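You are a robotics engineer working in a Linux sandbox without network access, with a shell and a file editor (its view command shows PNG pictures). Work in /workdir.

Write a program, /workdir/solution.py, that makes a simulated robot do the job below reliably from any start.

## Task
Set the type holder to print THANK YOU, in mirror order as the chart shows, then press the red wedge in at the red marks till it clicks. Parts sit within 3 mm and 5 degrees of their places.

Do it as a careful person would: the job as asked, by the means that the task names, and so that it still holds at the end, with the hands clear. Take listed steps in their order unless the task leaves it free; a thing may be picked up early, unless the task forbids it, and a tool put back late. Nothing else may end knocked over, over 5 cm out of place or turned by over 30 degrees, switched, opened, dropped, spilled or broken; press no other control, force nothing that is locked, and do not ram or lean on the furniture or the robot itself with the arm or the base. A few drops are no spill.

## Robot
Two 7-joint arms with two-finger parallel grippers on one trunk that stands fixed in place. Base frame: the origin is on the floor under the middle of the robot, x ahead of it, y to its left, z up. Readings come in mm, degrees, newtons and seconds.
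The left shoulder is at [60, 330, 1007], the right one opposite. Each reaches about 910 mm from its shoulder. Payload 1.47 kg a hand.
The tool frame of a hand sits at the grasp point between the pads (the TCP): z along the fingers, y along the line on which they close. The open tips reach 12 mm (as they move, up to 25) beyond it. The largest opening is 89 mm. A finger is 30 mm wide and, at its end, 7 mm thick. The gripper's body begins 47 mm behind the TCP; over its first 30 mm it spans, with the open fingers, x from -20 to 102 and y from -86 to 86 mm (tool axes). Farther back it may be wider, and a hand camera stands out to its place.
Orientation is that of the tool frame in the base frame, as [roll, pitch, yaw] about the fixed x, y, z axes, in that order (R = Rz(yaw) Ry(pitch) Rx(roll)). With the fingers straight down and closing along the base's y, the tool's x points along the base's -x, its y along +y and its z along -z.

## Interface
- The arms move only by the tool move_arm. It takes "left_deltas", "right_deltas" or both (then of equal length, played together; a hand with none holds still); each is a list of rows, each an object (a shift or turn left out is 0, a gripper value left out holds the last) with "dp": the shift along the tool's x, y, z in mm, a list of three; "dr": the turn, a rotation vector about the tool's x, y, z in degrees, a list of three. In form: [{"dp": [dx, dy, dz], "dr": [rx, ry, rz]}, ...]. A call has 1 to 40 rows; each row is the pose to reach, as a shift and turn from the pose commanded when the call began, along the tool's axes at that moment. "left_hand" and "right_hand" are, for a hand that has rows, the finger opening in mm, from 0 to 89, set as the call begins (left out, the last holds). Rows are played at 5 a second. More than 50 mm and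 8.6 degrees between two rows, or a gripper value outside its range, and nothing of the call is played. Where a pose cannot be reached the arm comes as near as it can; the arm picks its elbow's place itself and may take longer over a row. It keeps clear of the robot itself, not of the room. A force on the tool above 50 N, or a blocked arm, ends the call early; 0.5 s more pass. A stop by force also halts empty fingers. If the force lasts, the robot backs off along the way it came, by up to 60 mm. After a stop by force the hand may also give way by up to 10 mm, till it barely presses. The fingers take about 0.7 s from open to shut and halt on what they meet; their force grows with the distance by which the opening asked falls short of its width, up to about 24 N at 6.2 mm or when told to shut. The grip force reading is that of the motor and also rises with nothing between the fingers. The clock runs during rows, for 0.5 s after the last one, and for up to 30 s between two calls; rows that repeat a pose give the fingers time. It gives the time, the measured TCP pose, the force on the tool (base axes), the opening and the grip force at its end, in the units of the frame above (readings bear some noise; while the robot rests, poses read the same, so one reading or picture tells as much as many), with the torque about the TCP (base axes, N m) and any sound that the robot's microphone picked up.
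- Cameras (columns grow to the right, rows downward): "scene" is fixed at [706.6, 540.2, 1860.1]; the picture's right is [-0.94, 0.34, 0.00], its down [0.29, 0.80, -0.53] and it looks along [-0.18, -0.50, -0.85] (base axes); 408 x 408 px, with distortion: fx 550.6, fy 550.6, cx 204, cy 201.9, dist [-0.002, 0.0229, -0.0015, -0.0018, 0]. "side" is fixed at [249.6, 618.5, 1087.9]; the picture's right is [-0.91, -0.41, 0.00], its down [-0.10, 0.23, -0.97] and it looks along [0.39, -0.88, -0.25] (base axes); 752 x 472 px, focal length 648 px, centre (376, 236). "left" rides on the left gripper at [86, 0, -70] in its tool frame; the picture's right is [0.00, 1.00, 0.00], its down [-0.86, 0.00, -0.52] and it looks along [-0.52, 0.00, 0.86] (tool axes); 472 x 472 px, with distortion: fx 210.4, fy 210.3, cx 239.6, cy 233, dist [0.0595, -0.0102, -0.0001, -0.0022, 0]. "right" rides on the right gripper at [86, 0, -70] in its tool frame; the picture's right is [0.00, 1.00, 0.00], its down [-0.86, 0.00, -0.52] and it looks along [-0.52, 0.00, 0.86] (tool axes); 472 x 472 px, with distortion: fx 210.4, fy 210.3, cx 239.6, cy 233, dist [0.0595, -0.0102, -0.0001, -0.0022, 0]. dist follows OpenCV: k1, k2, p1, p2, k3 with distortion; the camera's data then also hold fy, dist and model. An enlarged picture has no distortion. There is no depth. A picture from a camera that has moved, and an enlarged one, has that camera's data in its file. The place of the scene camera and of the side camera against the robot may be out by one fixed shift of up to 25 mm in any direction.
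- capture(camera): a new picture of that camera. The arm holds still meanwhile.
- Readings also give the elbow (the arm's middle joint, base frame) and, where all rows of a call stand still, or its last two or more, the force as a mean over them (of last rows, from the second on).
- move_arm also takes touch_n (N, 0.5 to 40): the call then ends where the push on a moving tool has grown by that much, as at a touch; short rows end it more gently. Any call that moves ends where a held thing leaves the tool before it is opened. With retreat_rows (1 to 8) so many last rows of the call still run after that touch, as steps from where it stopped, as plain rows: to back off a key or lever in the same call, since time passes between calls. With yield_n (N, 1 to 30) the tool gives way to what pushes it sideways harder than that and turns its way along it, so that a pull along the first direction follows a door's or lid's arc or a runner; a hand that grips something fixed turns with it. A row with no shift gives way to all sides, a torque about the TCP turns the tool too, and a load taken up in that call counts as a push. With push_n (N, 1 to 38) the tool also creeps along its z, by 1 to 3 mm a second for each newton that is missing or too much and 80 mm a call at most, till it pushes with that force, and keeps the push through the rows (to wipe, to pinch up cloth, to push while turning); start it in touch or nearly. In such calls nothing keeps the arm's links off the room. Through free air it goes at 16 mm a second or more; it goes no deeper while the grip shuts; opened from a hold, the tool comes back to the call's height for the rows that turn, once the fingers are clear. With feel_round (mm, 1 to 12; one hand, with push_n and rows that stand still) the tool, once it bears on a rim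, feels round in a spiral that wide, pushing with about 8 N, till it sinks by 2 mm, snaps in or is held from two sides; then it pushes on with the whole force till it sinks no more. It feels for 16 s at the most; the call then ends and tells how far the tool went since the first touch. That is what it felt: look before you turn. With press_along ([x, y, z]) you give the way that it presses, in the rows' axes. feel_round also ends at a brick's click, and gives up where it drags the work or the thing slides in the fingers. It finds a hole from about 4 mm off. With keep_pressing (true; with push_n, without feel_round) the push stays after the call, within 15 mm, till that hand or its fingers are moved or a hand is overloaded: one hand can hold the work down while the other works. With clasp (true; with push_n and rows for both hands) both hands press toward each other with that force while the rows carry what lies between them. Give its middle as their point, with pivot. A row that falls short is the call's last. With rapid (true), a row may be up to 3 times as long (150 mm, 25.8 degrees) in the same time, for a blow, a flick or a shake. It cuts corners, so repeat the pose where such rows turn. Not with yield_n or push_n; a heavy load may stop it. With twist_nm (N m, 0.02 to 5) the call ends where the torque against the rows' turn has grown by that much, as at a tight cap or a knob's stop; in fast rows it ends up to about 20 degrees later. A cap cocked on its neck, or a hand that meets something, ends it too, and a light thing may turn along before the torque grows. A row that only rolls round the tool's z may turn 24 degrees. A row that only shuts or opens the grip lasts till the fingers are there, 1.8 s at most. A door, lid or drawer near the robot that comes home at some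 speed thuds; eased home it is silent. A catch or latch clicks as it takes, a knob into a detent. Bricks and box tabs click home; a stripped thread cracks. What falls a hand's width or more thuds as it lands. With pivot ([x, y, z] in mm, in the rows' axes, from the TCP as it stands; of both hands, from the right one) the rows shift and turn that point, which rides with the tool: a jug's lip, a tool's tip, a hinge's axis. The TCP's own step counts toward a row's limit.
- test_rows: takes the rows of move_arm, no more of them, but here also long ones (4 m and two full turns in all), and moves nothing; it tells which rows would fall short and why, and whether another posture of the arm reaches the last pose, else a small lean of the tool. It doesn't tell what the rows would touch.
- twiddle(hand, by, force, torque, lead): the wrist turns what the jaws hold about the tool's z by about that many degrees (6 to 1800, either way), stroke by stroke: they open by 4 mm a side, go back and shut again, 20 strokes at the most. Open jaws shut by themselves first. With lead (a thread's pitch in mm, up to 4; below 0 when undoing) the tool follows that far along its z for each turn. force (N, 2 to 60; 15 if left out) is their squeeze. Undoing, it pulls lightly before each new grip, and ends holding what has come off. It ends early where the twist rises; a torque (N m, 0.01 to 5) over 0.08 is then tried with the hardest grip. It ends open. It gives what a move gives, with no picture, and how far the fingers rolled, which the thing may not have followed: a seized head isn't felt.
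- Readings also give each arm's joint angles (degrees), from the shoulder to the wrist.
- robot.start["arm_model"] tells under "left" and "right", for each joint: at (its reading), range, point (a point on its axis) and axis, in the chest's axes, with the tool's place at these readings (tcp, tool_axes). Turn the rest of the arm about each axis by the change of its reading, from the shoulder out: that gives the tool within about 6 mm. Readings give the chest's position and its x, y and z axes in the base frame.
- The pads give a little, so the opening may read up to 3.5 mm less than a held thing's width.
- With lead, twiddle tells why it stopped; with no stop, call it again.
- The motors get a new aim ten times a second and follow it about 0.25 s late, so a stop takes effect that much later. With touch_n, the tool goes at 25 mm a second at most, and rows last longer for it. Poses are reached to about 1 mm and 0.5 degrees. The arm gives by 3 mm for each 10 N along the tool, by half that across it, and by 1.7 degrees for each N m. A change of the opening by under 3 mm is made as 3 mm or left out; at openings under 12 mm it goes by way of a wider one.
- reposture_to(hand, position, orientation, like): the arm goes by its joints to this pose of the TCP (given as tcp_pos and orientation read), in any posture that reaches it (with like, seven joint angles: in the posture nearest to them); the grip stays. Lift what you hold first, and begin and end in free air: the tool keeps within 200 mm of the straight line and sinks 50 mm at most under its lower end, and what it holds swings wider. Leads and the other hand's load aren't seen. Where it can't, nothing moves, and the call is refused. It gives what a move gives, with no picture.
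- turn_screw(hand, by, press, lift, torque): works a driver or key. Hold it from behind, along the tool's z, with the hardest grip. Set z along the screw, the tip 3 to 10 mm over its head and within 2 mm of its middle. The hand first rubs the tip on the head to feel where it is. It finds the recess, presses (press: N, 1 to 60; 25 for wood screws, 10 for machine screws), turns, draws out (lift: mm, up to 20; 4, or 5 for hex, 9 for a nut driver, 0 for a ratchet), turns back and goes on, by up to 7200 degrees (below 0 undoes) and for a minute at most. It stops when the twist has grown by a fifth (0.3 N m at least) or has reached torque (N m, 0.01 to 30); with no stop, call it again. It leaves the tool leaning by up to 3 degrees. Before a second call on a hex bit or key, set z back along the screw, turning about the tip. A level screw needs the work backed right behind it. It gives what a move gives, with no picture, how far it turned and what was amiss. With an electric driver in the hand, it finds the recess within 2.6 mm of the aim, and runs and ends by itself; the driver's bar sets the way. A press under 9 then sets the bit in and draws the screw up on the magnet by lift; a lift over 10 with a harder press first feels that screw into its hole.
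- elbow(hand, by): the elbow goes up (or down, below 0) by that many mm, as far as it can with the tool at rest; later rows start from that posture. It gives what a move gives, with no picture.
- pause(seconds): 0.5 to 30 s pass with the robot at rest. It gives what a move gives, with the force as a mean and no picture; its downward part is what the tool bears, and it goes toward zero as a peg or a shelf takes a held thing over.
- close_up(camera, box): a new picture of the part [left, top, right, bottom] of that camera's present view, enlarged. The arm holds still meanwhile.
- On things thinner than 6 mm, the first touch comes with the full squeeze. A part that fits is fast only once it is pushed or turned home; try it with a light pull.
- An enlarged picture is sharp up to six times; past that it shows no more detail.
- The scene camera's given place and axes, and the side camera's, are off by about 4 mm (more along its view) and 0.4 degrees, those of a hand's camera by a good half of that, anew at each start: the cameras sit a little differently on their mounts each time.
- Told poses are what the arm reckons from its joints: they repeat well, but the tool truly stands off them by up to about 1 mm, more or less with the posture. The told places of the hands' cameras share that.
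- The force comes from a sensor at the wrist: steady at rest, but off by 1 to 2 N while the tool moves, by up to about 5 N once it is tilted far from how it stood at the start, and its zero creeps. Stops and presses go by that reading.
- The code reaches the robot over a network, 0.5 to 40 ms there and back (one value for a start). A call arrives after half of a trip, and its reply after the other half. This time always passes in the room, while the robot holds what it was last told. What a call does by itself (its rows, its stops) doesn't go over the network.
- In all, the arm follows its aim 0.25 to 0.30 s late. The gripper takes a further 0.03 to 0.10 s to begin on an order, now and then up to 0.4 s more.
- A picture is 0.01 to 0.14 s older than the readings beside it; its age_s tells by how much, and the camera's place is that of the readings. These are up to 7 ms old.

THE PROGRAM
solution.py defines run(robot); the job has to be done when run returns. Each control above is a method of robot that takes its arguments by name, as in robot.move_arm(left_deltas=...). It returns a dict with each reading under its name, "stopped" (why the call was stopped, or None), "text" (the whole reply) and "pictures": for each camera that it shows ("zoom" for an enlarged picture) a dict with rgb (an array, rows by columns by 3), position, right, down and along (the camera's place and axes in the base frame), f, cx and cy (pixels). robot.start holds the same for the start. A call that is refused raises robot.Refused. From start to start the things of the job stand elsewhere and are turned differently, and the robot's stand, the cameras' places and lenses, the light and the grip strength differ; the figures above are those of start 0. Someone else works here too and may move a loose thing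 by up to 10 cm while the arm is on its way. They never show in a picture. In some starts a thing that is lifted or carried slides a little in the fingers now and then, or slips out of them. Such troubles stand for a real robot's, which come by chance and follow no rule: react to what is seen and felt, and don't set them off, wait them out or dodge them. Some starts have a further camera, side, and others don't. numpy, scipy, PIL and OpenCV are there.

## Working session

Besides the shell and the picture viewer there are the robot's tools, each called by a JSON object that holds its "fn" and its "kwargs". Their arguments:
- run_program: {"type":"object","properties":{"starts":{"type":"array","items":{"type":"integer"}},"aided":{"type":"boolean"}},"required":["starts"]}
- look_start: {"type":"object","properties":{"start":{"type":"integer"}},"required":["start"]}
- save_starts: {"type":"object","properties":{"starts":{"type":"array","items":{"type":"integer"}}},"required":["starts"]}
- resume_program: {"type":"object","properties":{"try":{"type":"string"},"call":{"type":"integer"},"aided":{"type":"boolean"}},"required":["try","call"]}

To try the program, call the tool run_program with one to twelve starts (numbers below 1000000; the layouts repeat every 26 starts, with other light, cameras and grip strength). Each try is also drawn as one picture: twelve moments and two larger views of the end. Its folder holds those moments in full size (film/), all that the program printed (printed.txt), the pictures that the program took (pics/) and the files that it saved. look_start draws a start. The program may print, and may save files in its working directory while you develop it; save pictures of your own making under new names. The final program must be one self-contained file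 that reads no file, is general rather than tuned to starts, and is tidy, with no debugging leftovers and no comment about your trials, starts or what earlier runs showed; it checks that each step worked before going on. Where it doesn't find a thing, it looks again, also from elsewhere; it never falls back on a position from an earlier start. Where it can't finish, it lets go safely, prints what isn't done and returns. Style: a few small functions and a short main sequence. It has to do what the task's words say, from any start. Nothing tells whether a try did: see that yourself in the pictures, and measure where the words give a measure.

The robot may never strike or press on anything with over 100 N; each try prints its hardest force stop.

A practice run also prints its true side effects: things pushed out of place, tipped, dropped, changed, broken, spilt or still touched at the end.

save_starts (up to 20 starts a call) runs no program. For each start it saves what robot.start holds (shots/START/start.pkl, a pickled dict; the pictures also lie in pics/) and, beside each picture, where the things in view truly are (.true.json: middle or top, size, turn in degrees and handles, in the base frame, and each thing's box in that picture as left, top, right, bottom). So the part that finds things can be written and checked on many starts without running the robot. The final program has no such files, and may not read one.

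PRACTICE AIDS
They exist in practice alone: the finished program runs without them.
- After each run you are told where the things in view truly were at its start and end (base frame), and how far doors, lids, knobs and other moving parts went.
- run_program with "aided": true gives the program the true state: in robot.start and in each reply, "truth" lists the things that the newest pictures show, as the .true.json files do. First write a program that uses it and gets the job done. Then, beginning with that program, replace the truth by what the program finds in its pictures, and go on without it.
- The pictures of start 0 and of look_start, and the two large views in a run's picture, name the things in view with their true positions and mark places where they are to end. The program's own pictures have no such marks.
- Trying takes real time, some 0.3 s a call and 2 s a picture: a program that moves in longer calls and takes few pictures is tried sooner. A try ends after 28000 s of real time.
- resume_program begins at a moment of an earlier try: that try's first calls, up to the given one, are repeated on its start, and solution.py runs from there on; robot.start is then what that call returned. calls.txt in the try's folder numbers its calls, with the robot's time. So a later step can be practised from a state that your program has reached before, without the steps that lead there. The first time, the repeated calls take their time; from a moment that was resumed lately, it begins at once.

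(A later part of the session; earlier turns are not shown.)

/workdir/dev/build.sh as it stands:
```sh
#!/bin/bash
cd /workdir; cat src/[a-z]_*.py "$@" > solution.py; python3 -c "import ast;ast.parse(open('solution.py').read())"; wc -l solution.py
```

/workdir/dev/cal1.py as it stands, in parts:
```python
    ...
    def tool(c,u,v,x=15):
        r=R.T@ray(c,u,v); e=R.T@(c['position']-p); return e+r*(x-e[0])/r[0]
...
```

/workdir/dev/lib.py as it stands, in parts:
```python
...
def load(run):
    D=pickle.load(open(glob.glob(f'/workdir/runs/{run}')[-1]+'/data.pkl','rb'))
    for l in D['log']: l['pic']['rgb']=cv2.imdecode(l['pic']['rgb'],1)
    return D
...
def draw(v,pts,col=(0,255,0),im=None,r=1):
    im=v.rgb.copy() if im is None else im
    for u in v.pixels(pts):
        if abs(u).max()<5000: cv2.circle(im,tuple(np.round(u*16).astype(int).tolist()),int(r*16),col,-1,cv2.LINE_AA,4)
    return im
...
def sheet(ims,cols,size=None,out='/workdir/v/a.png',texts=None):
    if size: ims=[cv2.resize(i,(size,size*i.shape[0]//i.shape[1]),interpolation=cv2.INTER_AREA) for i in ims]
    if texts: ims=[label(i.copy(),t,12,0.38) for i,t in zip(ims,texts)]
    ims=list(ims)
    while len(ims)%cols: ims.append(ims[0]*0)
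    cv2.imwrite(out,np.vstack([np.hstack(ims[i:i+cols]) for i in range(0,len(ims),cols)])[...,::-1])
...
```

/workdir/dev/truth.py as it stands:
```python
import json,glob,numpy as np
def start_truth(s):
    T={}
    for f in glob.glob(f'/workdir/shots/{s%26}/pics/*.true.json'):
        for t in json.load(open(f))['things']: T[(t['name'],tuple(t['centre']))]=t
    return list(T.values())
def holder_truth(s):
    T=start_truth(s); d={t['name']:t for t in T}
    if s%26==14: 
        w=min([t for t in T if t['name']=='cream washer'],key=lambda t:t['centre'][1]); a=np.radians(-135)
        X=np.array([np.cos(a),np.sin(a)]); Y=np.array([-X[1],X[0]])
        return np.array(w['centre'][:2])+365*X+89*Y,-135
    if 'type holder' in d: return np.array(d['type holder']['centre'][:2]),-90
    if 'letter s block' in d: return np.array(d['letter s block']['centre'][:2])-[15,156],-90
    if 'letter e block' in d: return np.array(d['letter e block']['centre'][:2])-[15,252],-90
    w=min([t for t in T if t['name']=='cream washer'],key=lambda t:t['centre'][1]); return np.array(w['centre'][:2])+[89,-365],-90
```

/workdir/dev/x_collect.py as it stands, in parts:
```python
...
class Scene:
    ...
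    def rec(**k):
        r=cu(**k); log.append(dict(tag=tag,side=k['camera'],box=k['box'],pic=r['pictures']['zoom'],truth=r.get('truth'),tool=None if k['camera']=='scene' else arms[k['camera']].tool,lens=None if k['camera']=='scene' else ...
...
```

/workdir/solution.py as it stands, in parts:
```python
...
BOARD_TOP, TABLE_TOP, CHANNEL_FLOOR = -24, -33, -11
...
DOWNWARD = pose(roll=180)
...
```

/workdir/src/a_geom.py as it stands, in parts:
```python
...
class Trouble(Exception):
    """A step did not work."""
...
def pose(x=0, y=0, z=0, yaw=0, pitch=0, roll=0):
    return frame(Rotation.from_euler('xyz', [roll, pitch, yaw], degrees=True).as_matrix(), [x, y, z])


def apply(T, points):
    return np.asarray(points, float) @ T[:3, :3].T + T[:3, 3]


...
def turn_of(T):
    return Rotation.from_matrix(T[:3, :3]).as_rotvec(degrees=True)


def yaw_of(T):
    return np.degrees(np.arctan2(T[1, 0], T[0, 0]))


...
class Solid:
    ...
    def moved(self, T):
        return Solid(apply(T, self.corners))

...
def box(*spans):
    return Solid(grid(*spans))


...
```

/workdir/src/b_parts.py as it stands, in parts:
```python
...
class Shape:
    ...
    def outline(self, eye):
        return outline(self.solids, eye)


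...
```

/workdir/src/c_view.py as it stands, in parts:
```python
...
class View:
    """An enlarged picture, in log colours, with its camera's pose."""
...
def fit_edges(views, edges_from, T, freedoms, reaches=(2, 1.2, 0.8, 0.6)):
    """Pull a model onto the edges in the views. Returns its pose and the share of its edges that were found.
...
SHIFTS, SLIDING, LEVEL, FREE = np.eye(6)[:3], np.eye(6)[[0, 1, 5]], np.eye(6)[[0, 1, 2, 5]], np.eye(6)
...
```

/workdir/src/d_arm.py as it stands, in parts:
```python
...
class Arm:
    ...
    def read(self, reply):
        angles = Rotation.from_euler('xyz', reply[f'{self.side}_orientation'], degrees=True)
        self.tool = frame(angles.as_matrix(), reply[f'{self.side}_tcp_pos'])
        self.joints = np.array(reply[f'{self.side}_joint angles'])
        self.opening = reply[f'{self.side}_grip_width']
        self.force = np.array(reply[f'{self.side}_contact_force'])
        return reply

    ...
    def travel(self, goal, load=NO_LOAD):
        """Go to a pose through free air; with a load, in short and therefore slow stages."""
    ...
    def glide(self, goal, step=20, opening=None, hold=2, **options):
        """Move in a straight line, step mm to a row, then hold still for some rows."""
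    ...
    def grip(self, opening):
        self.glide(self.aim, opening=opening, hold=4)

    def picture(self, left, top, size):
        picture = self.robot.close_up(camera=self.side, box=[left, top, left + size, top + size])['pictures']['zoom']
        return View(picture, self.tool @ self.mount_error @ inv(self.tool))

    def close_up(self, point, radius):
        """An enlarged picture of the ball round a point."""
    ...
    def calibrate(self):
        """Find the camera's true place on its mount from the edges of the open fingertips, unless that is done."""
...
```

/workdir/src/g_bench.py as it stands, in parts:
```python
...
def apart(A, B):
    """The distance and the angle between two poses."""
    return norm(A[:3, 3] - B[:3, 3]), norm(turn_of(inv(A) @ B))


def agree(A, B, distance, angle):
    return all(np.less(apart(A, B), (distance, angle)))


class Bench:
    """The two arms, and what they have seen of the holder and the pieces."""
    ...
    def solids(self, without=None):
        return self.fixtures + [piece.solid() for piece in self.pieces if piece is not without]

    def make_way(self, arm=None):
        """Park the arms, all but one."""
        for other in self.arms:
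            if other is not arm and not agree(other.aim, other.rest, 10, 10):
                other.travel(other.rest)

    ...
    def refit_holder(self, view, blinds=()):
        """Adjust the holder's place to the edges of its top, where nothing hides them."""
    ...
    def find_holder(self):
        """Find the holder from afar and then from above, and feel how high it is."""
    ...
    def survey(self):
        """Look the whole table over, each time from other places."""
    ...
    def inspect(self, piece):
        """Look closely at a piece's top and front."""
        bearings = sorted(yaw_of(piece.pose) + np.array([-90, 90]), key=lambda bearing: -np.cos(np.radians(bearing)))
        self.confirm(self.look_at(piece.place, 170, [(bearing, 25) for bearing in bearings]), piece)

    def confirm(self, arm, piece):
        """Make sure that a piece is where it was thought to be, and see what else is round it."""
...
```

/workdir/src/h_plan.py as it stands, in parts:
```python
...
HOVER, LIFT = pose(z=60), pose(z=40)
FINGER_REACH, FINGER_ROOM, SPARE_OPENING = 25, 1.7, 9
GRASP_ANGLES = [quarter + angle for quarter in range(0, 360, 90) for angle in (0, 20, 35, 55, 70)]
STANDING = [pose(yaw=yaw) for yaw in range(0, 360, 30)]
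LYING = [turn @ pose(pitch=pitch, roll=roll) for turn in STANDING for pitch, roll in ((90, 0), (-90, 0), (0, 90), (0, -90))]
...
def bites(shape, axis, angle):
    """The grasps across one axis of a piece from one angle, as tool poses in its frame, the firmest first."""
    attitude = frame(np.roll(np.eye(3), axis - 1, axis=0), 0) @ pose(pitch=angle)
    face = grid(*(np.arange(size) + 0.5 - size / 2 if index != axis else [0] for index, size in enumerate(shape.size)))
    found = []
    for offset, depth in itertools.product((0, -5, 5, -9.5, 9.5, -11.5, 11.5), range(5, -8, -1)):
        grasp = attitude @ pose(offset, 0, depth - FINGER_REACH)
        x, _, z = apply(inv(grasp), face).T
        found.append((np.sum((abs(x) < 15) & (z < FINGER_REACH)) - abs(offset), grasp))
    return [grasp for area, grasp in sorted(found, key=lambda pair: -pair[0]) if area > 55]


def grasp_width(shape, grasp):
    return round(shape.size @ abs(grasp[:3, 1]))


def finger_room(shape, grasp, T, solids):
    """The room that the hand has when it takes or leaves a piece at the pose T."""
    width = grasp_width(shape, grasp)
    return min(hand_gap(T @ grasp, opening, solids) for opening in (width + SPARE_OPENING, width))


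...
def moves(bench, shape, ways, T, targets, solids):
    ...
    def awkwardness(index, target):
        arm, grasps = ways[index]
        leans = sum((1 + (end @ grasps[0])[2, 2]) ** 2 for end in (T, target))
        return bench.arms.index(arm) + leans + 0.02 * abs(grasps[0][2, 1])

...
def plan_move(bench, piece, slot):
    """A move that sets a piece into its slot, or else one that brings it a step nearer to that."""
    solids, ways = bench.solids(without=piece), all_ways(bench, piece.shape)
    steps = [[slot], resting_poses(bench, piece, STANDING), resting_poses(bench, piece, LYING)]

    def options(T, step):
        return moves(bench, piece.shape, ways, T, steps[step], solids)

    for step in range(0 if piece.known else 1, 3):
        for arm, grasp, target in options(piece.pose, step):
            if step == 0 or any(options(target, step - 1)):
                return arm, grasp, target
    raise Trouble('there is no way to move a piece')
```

```bash
cd /workdir; export OMP_NUM_THREADS=1 OPENBLAS_NUM_THREADS=1; python3 - <<'E'
s=open('src/h_plan.py').read()
s=s.replace("itertools.product((0, -5, 5, -9.5, 9.5, -11.5, 11.5), range(5, -8, -1))","itertools.product(np.linspace(-11.5, 11.5, 11), range(4, -8, -1))")
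s=s.replace('''        found.append((np.sum((abs(x) < 15) & (z < FINGER_REACH)) - abs(offset), grasp))
    return [grasp for area, grasp in sorted(found, key=lambda pair: -pair[0]) if area > 55]''','''        area = np.sum((abs(x) < 15) & (z < FINGER_REACH))
        found += [(abs(offset) - area, grasp)] * int(area > 55)
    return [grasp for _, grasp in sorted(found, key=lambda pair: pair[0])]''')
s=s.replace("in options(piece.pose, step):","in itertools.islice(options(piece.pose, step), 30):")
s=s.replace("range(0, 360, 30)]","range(0, 360, 45)]")
open('src/h_plan.py','w').write(s)
E
timeout 560 python3 dev/t17.py 0 0 1 6 17 4 7 13 14
```

```text
0 t54 he r22:35/35 | K r22:35/35 | N r22:35/55@[170,-50] | A r16:35/35@[-160,-50] | H r22:35/55@[250,-50] | T l16:55/35@[-160,-50] | fl r22:35/35 | we r22:0/0@[230,-50]_ r22:55/35@[230,-50]
1 t50 O r22:35/35 | K l22:20/20@[-160,-50] | A r16:0/0@[-160,-50] | H r22:20/20@[250,-50] | we r22:55/35@[160,-50]
6 t38 fl r16:20/20 | K FAIL | N r22:55/35@[200,-50] | A l22:35/35@[-160,-50] | H r16:20/20@[250,-50] | fl r16:20/20@[250,-50] | we r22:55/35@[160,-50]
17 t56 U l22:20/20@[-180,-50] | A FAIL | fl r22:35/35 | we r22:0/0@[160,-50]_ r22:55/35@[160,-50]
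4 t90 O r22:55/55 | Y r22:35/35 | he r16:20/20@[250,-50] | K r16:35/35@[-250,-50] | T l22:20/20@[-160,-50] | fl r22:20/20@[250,-50] | we r22:0/0@[160,-50]_ r22:55/35@[160,-50]
7 t57 U r16:55/35@[160,-50] | O r16:20/20@[200,-50] | Y r16:35/35@[-220,80] r22:35/35 | we r22:0/0@[190,-50]_ r22:55/35@[190,-50]
13 t51 fl r16:20/20@[150,-50] | U l22:35/35@[-180,-50] | K r16:55/55@[-180,-50] | fl r22:20/20@[250,20] | we r22:0/0@[210,-50]_ r22:55/35@[210,-50]
14 t34 N r22:0/0@[160,-50]_ r22:35/55@[160,-50] | we l22:55/35@[-160,-50]
```

```bash
cd /workdir; python3 - <<'E'
s=open('src/h_plan.py').read()
s=s.replace("return bench.arms.index(arm) + leans + 0.02 * abs(grasps[0][2, 1])","return leans + 0.01 * bench.arms.index(arm) + 0.005 * abs(grasps[0][2, 1])")
open('src/h_plan.py','w').write(s)
E
cat > src/i_handle.py <<'E'


# ---------------------------------------------------------------- handling pieces

def glide_freely(arm, goal, **options):
    stopped = arm.glide(goal, **options)['stopped']
    if stopped:
        raise Trouble(stopped)


def pick_up(bench, arm, piece, grasp):
    width = grasp_width(piece.shape, grasp)
    bench.make_way(arm)
    arm.travel(HOVER @ piece.pose @ grasp)
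    arm.grip(60)
    arm.calibrate()
    bench.confirm(arm, piece)
    if finger_room(piece.shape, grasp, piece.pose, bench.solids(without=piece)) < 0.5:
        raise Trouble('the fingers have no room')
    glide_freely(arm, pose(z=32) @ piece.pose @ grasp, opening=width + SPARE_OPENING)
    glide_freely(arm, piece.pose @ grasp, step=5, touch_n=5)
    arm.grip(0)
    bench.pieces.remove(piece)
    if not width - 4 < arm.opening < width + 1.5:
        raise Trouble('a piece is not well in the fingers')
    glide_freely(arm, HOVER @ arm.aim, step=10)


def grasp_seen(arm, shape, grasp):
    """The grasp as the camera shows it, for a piece may have slid in the fingers."""
    T, axes = arm.tool @ inv(grasp), arm.tool[:3, :3].T
    freedoms = np.vstack([SHIFTS, np.append((0, 0, 0), axes[1])])
    T, share = fit_edges([arm.close_up(T[:3, 3], 28)], shape.outline, T, freedoms, (4, 3, 2, 1.2, 0.8, 0.6))
    if share < 0.5:
        raise Trouble('a piece has slid in the fingers')
    return inv(T) @ arm.tool


def carry(arm, shape, grasp, target):
    """Bring the piece in the fingers over a target. Returns the grasp as it is then."""
    arm.travel(LIFT @ target @ grasp, apply(inv(grasp), shape.points))
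    glide_freely(arm, arm.aim)
    return grasp_seen(arm, shape, grasp)


def let_go(bench, arm, piece, grasp, target):
    arm.grip(grasp_width(piece.shape, grasp) + SPARE_OPENING)
    arm.glide(HOVER @ arm.aim, step=8)
    piece.pose = target
    bench.pieces.append(piece)


def put_down(bench, arm, piece, grasp, target):
    grasp = carry(arm, piece.shape, grasp, target)
    glide_freely(arm, pose(z=4) @ target @ grasp, step=5, touch_n=5, hold=0)
    arm.glide(pose(z=-4) @ target @ grasp, step=0.7, touch_n=2)
    let_go(bench, arm, piece, grasp, target)


def insert(bench, arm, piece, grasp, slot):
    """Lower a piece into the channel a little way off its neighbour, slide it up to that and seat it."""
    grasp = carry(arm, piece.shape, grasp, bench.holder @ slot)
    hand = [box((-17, 17), (-45, 45), (-30, 27)).moved(arm.tool), piece.shape.hull.moved(arm.tool @ inv(grasp))]
    bench.refit_holder(arm.picture(86, 0, 300), hand)

    def at(x, z):
        return bench.holder @ pose(x, 0, z) @ slot @ grasp

    if piece.shape is BLOCK:
        glide_freely(arm, at(3, 22), hold=0)
        glide_freely(arm, at(3, 13), step=4, touch_n=5, hold=1)
        glide_freely(arm, at(3, 2), step=1.2, touch_n=8, hold=1)
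        arm.glide(at(-3, 2), step=0.5, touch_n=2)
        arm.glide(pose(z=-5) @ arm.aim, step=0.7, touch_n=3)
    else:
        glide_freely(arm, at(0, 22), hold=0)
        glide_freely(arm, at(0, 13), step=4, touch_n=5, hold=1)
        arm.glide(at(0, 0), step=0.7, touch_n=5)
    let_go(bench, arm, piece, grasp, bench.holder @ slot)


def move(bench, piece, slot):
    """Set a piece into its slot, or bring it a step nearer to that."""
    goal = bench.holder @ slot
    arm, grasp, target = plan_move(bench, piece, goal)
    try:
        pick_up(bench, arm, piece, grasp)
        if target is goal:
            insert(bench, arm, piece, grasp, slot)
        else:
            put_down(bench, arm, piece, grasp, target)
    except Trouble:
        raise
    bench.inspect(piece)


def set_piece(bench, sign, slot):
    """Find the piece with a sign and work it into its slot."""
    for _ in range(6):
        loose = [piece for piece in bench.pieces if piece not in bench.line]
        pieces = [piece for piece in loose if piece.sign == sign] or [piece for piece in loose if not piece.sign]
        if not pieces:
            bench.survey()
            continue
        piece = min(pieces, key=lambda piece: apart(piece.pose, bench.holder @ slot)[0])
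        if piece.known and agree(piece.pose, bench.holder @ slot, 5, 5):
            return bench.line.append(piece)
        if piece.upright and not piece.known:
            bench.inspect(piece)
        if piece.sign == sign or not piece.upright:
            move(bench, piece, slot)
    raise Trouble(f'the {sign} is not set')


def press_wedge(bench):
    arm = bench.arms[0]
    over = bench.holder @ pose(99.5, 0, CHANNEL_FLOOR + 24 + FINGER_REACH) @ DOWNWARD
    arm.travel(LIFT @ over)
    arm.grip(0)
    arm.glide(pose(z=14) @ over)
    for force in (5, 10, 15, 20, 25, 30):
        reply = arm.glide(pose(z=-12) @ over, step=0.8, touch_n=5)
    arm.glide(LIFT @ over)


def run(robot):
    bench = Bench(robot)
    bench.find_holder()
    for sign, slot in [*zip(LINE, SLOTS), ('wedge', WEDGE_SLOT)]:
        set_piece(bench, sign, slot)
    press_wedge(bench)
    bench.make_way()
E
cat > dev/x_log.py <<'E'


# ---- dev logging
import pickle, traceback, time as _time
_run=run
def run(robot):
    np.set_printoptions(precision=1,suppress=True,linewidth=200)
    f=open('log.txt','w'); S=dict(n=0,b=None); rec=[]
    def L(*a): print(*a,file=f,flush=True)
    def hf(T):
        b=S['b']
        if b is None or not hasattr(b,'holder'): return T[:3,3]
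        A=inv(b.holder)@T; return f"{A[:3,3]} y{yaw_of(A):.1f} t{np.degrees(np.arccos(min(1,abs(A[2,2])))):.1f}{'' if A[2,2]>0 else 'd'}"
    def wrap(name):
        g=getattr(robot,name)
        def w(**k):
            r=g(**k); S['n']+=1; S['r']=r; return r
        setattr(robot,name,w)
    for n in ('move_arm','reposture_to','close_up','pause'): wrap(n)
    def patch(owner,name,after):
        g=owner[name] if isinstance(owner,dict) else getattr(owner,name)
        def w(*a,**k):
            try: r=g(*a,**k)
            except Trouble as e:
                L(S['n'],'!!',name,e); raise
            after(r,*a,**k); return r
        if isinstance(owner,dict): owner[name]=w
        else: setattr(owner,name,w)
    G=globals()
    def snd(r): return ' '.join(f'{k}={v}' for k,v in r.items() if 'sound' in k or 'heard' in k)
    patch(Bench,'__init__',lambda r,b,rb:S.update(b=b))
    patch(Arm,'glide',lambda r,a,goal,**k:L(S['n'],'  gl',a.side[0],hf(a.tool),'e',(a.tool-goal)[:3,3]@S['b'].holder[:3,:3],'F',a.force@S['b'].holder[:3,:3],'w',a.opening,k.get('touch_n',''),(r['stopped'] or '')[:60],snd(r)))
    patch(Arm,'travel',lambda r,a,goal,*x:L(S['n'],'  tr',a.side[0],hf(a.tool),a.joints.round().astype(int),snd(S['r'])))
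    patch(Arm,'calibrate',lambda r,a:(L('cal',a.side,r,a.mount_error[:3,3]) if not S.get(a.side) else None,S.update({a.side:r})))
    patch(G,'fit_piece',lambda r,v,sh,p,*x:(L(S['n'],' fit','W' if sh is WEDGE else 'B',round(r[0],2),hf(r[1])),rec.append((S['n'],'piece',sh is WEDGE,r[1],v.axes,v.eye,v.focal,v.centre))))
    patch(G,'read_block',lambda r,*a:L('   read',r[0],r[2]))
    def pf(r,vs,ef,T,fr,*x):
        if S.get('trace'): L(S['n'],'  edges',round(r[1],2),'n',len(ef(apply(inv(r[0]),vs[0].eye))),'d',(r[0]-T)[:3,3]@S['b'].holder[:3,:3],turn_of(inv(T)@r[0])); rec.append((S['n'],'edges',apply(r[0],ef(apply(inv(r[0]),vs[0].eye))[:,0]),vs[0].axes,vs[0].eye,vs[0].focal,vs[0].centre))
    patch(G,'fit_edges',pf)
    def traced(owner,name):
        g=owner[name] if isinstance(owner,dict) else getattr(owner,name)
        def w(*a,**k):
            S['trace']=1; L(' ',name)
            try: return g(*a,**k)
            finally: S['trace']=0
        owner.__setitem__(name,w) if isinstance(owner,dict) else setattr(owner,name,w)
    traced(G,'grasp_seen'); traced(Bench,'refit_holder')
    patch(Bench,'find_holder',lambda r,b:L('holder',b.holder[:3,3],yaw_of(b.holder)))
    patch(Bench,'survey',lambda r,b:L('SURVEY',[(p.sign,p.known,apply(inv(b.holder),p.place)[:2].round().astype(int).tolist()) for p in b.pieces]))
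    patch(G,'plan_move',lambda r,b,p,s:L(S['n'],'PLAN',p.sign,hf(p.pose),'->',hf(r[2]),r[0].side,'grasp',r[1][:3,3],r[1][:3,2]))
    patch(G,'set_piece',lambda r,b,sg,sl:L(S['n'],'SET',sg,hf(b.line[-1].pose),'want',sl[0,3],'time',S['r']['time']))
    try: _run(robot)
    except Exception: L(traceback.format_exc()); print(traceback.format_exc()[-300:])
    pickle.dump(rec,open('rec.pkl','wb'))
E
bash dev/build.sh dev/x_log.py
```

```text
1031 solution.py
```

{"fn": "run_program", "kwargs": {"starts": [0]}}

```text
start 0: the program ran to its end; ended at 86 s after 75 calls; force stops 0; side effects: none; picture: runs/012_start0/film.png
truly, at the start (base frame, mm): flower block middle [578.0, -201.0, 762.0], turned -60.0 degrees; letter u block middle [516.0, 24.0, 753.0], turned 15.0 degrees; letter o block middle [511.0, -80.0, 753.0], turned -102.0 degrees; letter y block middle [528.0, 77.0, 753.0], turned -62.0 degrees; heart block middle [608.0, -407.0, 753.0], turned 126.0 degrees; letter k block middle [682.0, -110.0, 762.0], turned -119.0 degrees; letter n block middle [525.0, -238.0, 748.0], turned -54.0 degrees; letter a block middle [740.0, 126.0, 762.0], turned -72.0 degrees; letter h block middle [526.0, -386.0, 748.0], turned 4.0 degrees; letter t block middle [539.0, 118.0, 751.0], turned 89.0 degrees; flower block middle [573.0, -14.0, 762.0], turned -145.0 degrees; red wedge middle [727.0, -332.0, 755.0], turned -24.0 degrees; cream washer middle [542.0, 260.0, 758.0], turned -90.0 degrees; type holder middle [631.0, -105.0, 761.0], turned -90.0 degrees; letter e block middle [646.0, 147.0, 762.0], turned -90.0 degrees; letter s block middle [646.0, 51.0, 762.0], turned -90.0 degrees
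truly, at the end (base frame, mm): flower block middle [578.0, -201.0, 762.0], turned -60.0 degrees; letter u block middle [516.0, 24.0, 753.0], turned 15.0 degrees; letter o block middle [511.0, -80.0, 753.0], turned -102.0 degrees; letter y block middle [528.0, 77.0, 753.0], turned -62.0 degrees; heart block middle [608.0, -407.0, 753.0], turned 126.0 degrees; letter k block middle [682.0, -110.0, 762.0], turned -119.0 degrees; letter n block middle [525.0, -238.0, 748.0], turned -54.0 degrees; letter a block middle [740.0, 126.0, 762.0], turned -72.0 degrees; letter h block middle [526.0, -386.0, 748.0], turned 4.0 degrees; letter t block middle [539.0, 118.0, 751.0], turned 89.0 degrees; flower block middle [630.0, -19.0, 776.0], turned -90.0 degrees; red wedge middle [727.0, -332.0, 755.0], turned -24.0 degrees; letter s block middle [646.0, 51.0, 762.0], turned -90.0 degrees; letter e block middle [646.0, 147.0, 762.0], turned -90.0 degrees; letter r block middle [701.0, 51.0, 762.0], turned -90.0 degrees; type holder middle [631.0, -105.0, 761.0], turned -90.0 degrees
^^^
  File "solution.py", line 1028, in <lambda>
    patch(G,'set_piece',lambda r,b,sg,sl:L(S['n'],'SET',sg,hf(b.line[-1].pose),'want',sl[0,3],'time',S['r']['time']))
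                                                                                                     ~~~~~~^^^^^^^^
KeyError: 'time'
```

```bash
cd /workdir; cat runs/012_start0/log.txt | cut -c1-220 | head -120
```

```text
2   tr r [ 152.5 -242.1  253.8] y179.9 t0.1d [-15 -30  19 134  10  76 -91] 
3   tr l [-508.  -242.3  254.4] y-179.9 t0.2d [-10 -29   1 134   1  75  81] 
5   tr r [-70.   -0.1 219.4] y0.1 t0.1d [ 25  34   0  66   0  80 115] 
6   gl r [-70.   -0.1 219.7] y0.2 t0.1d e [ 0.  -0.1 -0.3] F [ 0.2 -0.1 -0.3] w 60.0   
cal right True [-2.5 -2.  -1.1]
  refit_holder
9   edges 0.53 n 319 d [-1.4 -0.8  0. ] [0.  0.  0.1]
holder [ 631.2 -104.6  773. ] -89.91764391683478
10   tr r [240.1  20.2 196.1] y89.9 t0.1d [ 14  25 -19  85   8  72  -7] 
11   gl r [240.1  20.2 196. ] y89.9 t0.1d e [0.1 0.2 0. ] F [ 0.   0.1 -0.1] w 60.0   
13  fit B 0.86 [ 95.6 -53.1 -10.6] y-149.3 t0.0
   read flower True
14  fit B 0.82 [  4.3  51.3 -10.6] y150.8 t0.0
   read K True
15  fit W 0.84 [227.6  96.1 -18. ] y-104.1 t90.0
17  fit B 0.57 [301.6 -23.2 -19.6] y-146.2 t0.0
   read heart True
18   tr r [ 240.  -150.4  195.7] y89.8 t0.2d [-23 -10  20 127   4  62  -5] 
19   gl r [ 240.1 -149.9  195.7] y89.8 t0.1d e [ 0.1  0.1 -0.3] F [-0.1 -0.1  0. ] w 60.0   
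21  fit B 0.67 [ 132.8 -106.   -25.2] y-90.1 t90.0
22  fit B 0.79 [ -26.5 -119.5  -19.6] y169.2 t0.0
   read O True
24  fit B 0.68 [ 280.4 -104.7  -25.2] y-88.7 t90.0
25   tr r [  -0.4 -119.5  196.1] y90.1 t0.2d [ 24   7   2 109   0  65  26] 
26   gl r [   0.1 -119.5  196.1] y90.0 t0.2d e [0.1 0.5 0.1] F [ 0.1 -0.1  0. ] w 60.0   
28  fit B 0.78 [-129.5 -114.4  -19.6] y104.5 t0.0
   read U True
29  fit B 0.81 [-223.8  -91.7  -22.2] y-0.2 t90.0
30  fit B 0.79 [-182.8 -102.5  -19.6] y-152.3 t0.0
   read Y True
31  fit B 0.81 [-91.  -57.6 -10.6] y124.6 t0.0
   read flower True
32  fit B 0.81 [-156.2   15.7  -10.6] y179.7 t0.0
   read S True
34   tr r [-220.6 -150.8  195.4] y90.1 t0.1d [46 29  1 78  0 73 47] 
35   gl r [-220.4 -150.3  195.7] y90.0 t0.1d e [-0.4 -0.3 -0.3] F [0.1 0.2 0. ] w 60.0   
37  fit B 0.31 [-251.7   15.5  -10.6] y179.2 t0.0
40   tr r [ 175.7 -241.7  253.8] y179.9 t0.1d [-15 -30  19 134  10  76 -91] 
42   tr l [-219.5   30.   196.4] y89.8 t0.2d [19 35  0 67  0 78 20] 
43   gl l [-219.7   30.1  196. ] y89.8 t0.2d e [0.3 0.1 0. ] F [0.3 0.2 0.2] w 60.0   
cal left True [-0.4  2.4  2.5]
46  fit B 0.8 [-251.9   15.4  -10.6] y179.5 t0.0
   read E True
47  fit B 0.58 [-230.6  109.5  -10.6] y-161.4 t0.0
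   read A True
49  fit B 0.79 [-155.5   70.3  -10.6] y179.4 t0.0
   read R True
SURVEY [('flower', True, [96, -53]), ('K', True, [4, 51]), ('wedge', True, [228, 96]), ('heart', True, [302, -23]), (None, False, [133, -106]), ('O', True, [-27, -120]), (None, False, [280, -105]), ('U', True, [-129, -11
49 PLAN flower [-91.  -57.6 -10.6] y-55.4 t0.0 -> [-86.    0.    2.5] y0.0 t0.0 right grasp [ 0.  0. 25.] [ 0. -0. -1.]
51   tr l [-484.5 -240.   254. ] y-179.9 t0.1d [ -9 -28   1 134   0  75  81] 
53   tr r [-90.7 -57.2  74.4] y34.7 t0.1d [32 32 -1 92  1 55 86] 
54   gl r [-90.9 -57.7  74.7] y34.6 t0.1d e [ 0.  -0.1  0.3] F [ 0.4 -0.   0.1] w 60.0   
55  fit B 0.71 [-90.8 -57.9 -10.6] y-55.3 t0.0
57   gl r [-90.4 -58.   46. ] y34.6 t0.1d e [ 0.4 -0.  -0.4] F [0.  0.1 0.2] w 24.8   
58   gl r [-91.1 -57.8  14.5] y34.6 t0.1d e [-0.3  0.2  0.1] F [ 0.1 -0.   0.1] w 24.8 5  
59   gl r [-91.2 -57.8  14.5] y34.6 t0.1d e [-0.4  0.2  0.1] F [ 0.1 -0.   0.3] w 15.9   
60   gl r [-90.4 -58.1  74.6] y34.6 t0.1d e [ 0.4 -0.1  0.2] F [ 0.1  0.1 -0.4] w 15.9   
61   tr r [-86.    0.3  67.8] y90.1 t0.2d [28 43  0 77  0 61 29] 
62   gl r [-85.9   0.2  67.7] y90.0 t0.2d e [0.1 0.2 0.2] F [ 0.1 -0.1 -0.2] w 15.9   
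  grasp_seen
63   edges 0.55 n 126 d [0.1 2.2 0.2] [4.3 0.  0. ]
  refit_holder
64   edges 0.81 n 126 d [-0.1  0.4  0. ] [ 0.   0.  -0.1]
65   gl r [-83.   -0.7  49.4] y90.0 t4.3d e [ 0.2 -0.4 -0. ] F [0.2 0.1 0.1] w 15.9   
66   gl r [-83.3  -0.3  40.4] y90.0 t4.3d e [-0.1  0.  -0. ] F [0.1 0.2 0.2] w 15.9 5  
67   gl r [-83.1   0.7  29.5] y90.0 t4.1d e [0.1 1.  0.1] F [0.3 2.6 0.6] w 15.9 8  
68   gl r [-85.9   0.6  29. ] y90.0 t4.1d e [ 3.3  0.9 -0.4] F [0.7 0.9 0.6] w 15.9 2 stopped in row 10 (right hand): the force on the tool change 
69   gl r [-85.9   0.5  29. ] y90.0 t4.0d e [ 0.  -0.1  5. ] F [0.7 1.3 0.6] w 15.9 3 stopped in row 6 (right hand): the force on the tool changed 
70   gl r [-86.4  -0.5  29.2] y90.0 t4.0d e [-0.5 -1.   0.2] F [ 0.1 -0.1  0.1] w 24.8   
71   gl r [-86.5  -0.2  88.9] y90.0 t4.0d e [-0.6 -0.7 -0.1] F [ 0.1 -0.1  0. ] w 24.8   
72   tr r [-156.4  -42.5   92.8] y0.1 t25.0d [ 40  30  -2 100 -28  33 150] 
73   gl r [-156.3  -42.5   92.8] y-0.0 t25.0d e [-0.3 -0.3 -0.3] F [ 0.1  0.2 -0.2] w 60.0   
74  fit B 0.63 [-85.6  -0.5   3.3] y0.3 t4.5
Traceback (most recent call last):
  File "solution.py", line 1029, in run
    try: _run(robot)
         ~~~~^^^^^^^
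  File "solution.py", line 975, in run
    set_piece(bench, sign, slot)
    ~~~~~~~~~^^^^^^^^^^^^^^^^^^^
  File "solution.py", line 1003, in w
    after(r,*a,**k); return r
    ~~~~~^^^^^^^^^^
  File "solution.py", line 1028, in <lambda>
    patch(G,'set_piece',lambda r,b,sg,sl:L(S['n'],'SET',sg,hf(b.line[-1].pose),'want',sl[0,3],'time',S['r']['time']))
                                                                                                     ~~~~~~^^^^^^^^
KeyError: 'time'
```

```bash
cd /workdir; sed -i "s/S\['n'\]+=1; S\['r'\]=r; return r/S['n']+=1; S['r']=r; S['t']=r.get('time',S.get('t')); return r/; s/'time',S\['r'\]\['time'\]/'time',S['t']/" dev/x_log.py
cat > dev/show.py <<'E'
# show.py RUN n1 n2 ... : pictures with their fits
exec(open('/workdir/dev/lib.py').read())
import os
run=sorted(glob.glob('/workdir/runs/'+sys.argv[1]+'*'))[-1]; rec=pickle.load(open(run+'/rec.pkl','rb')); ims=[]; tx=[]
for n in map(int,sys.argv[2:]):
    im=cv2.imread(f'{run}/pics/{n:03d}_zoom.png')[...,::-1].copy()
    for r in rec:
        if r[0]!=n: continue
        v=View.__new__(View); v.axes,v.eye,v.focal,v.centre=r[-4:]
        if r[1]=='piece': T=r[3]; pts=apply(T,(WEDGE if r[2] else BLOCK).outline(apply(inv(T),v.eye))[:,0])
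        else: pts=r[2]
        im=draw(v,pts,im=im,r=1.3)
    ims.append(im); tx.append(n)
c=int(os.environ.get('C',min(4,len(ims)))); sheet(ims,c,min(472,1600//c),texts=tx)
E
python3 dev/show.py 012 9 17 37 55 63 64 74 56
```

```text
[ WARN:0@0.221] global loadsave.cpp:275 findDecoder imread_('/workdir/runs/012_start0/pics/063_zoom.png'): can't open/read file: check file path/integrity
Traceback (most recent call last):
  File "/workdir/dev/show.py", line 6, in <module>
    im=cv2.imread(f'{run}/pics/{n:03d}_zoom.png')[...,::-1].copy()
       ~~~~~~~~~~~~~~~~~~~~~~~~~~~~~~~~~~~~~~~~~~^^^^^^^^^^
TypeError: 'NoneType' object is not subscriptable
```

```bash
cd /workdir; ls runs/012_start0/pics | grep png | tr '\n' ' '; echo; head -12 runs/012_start0/calls.txt | cut -c1-150; tail -14 runs/012_start0/calls.txt | cut -c1-150
```

```text
000_left.png 000_right.png 000_scene.png 000_side.png 001_zoom.png 009_zoom.png 010_zoom.png 011_zoom.png 015_zoom.png 016_zoom.png 017_zoom.png 018_zoom.png 019_zoom.png 020_zoom.png 024_zoom.png 025_zoom.png 026_zoom.png 027_zoom.png 028_zoom.png 031_zoom.png 032_zoom.png 033_zoom.png 034_zoom.png 035_zoom.png 036_zoom.png 037_zoom.png 041_zoom.png 042_zoom.png 043_zoom.png 050_zoom.png 051_zoom.png 052_zoom.png 053_zoom.png 055_zoom.png 056_zoom.png 064_zoom.png 065_zoom.png 074_zoom.png 075_zoom.png 088_zoom.png 089_zoom.png 
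1 0.0 s close_up
2 2.8 s reposture_to
3 8.1 s reposture_to
4 11.0 s reposture_to
5 13.7 s reposture_to
6 15.7 s move_arm
7 15.7 s close_up
8 15.7 s close_up
9 15.7 s close_up
10 18.9 s reposture_to
11 20.4 s move_arm
12 20.4 s close_up
62 66.0 s move_arm
63 66.0 s close_up
64 66.0 s close_up
65 67.1 s move_arm
66 68.4 s move_arm
67 71.2 s move_arm
68 73.7 s move_arm
69 75.5 s move_arm
70 77.2 s move_arm
71 79.7 s move_arm
72 83.1 s reposture_to
73 85.2 s move_arm
74 85.2 s close_up
75 85.9 s close_up
```

```bash
cd /workdir; python3 - <<'E'
s=open('dev/show.py').read()
s=s.replace("for n in map(int","Z=dict(zip([int(l.split()[0]) for l in open(run+'/calls.txt') if 'close_up' in l],sorted(glob.glob(run+'/pics/*_zoom.png'))))\nfor n in map(int")
s=s.replace("f'{run}/pics/{n:03d}_zoom.png'","Z[n]")
open('dev/show.py','w').write(s)
E
python3 dev/show.py 012 9 17 37 55 63 64 74 56
```

```text
(no output)
```

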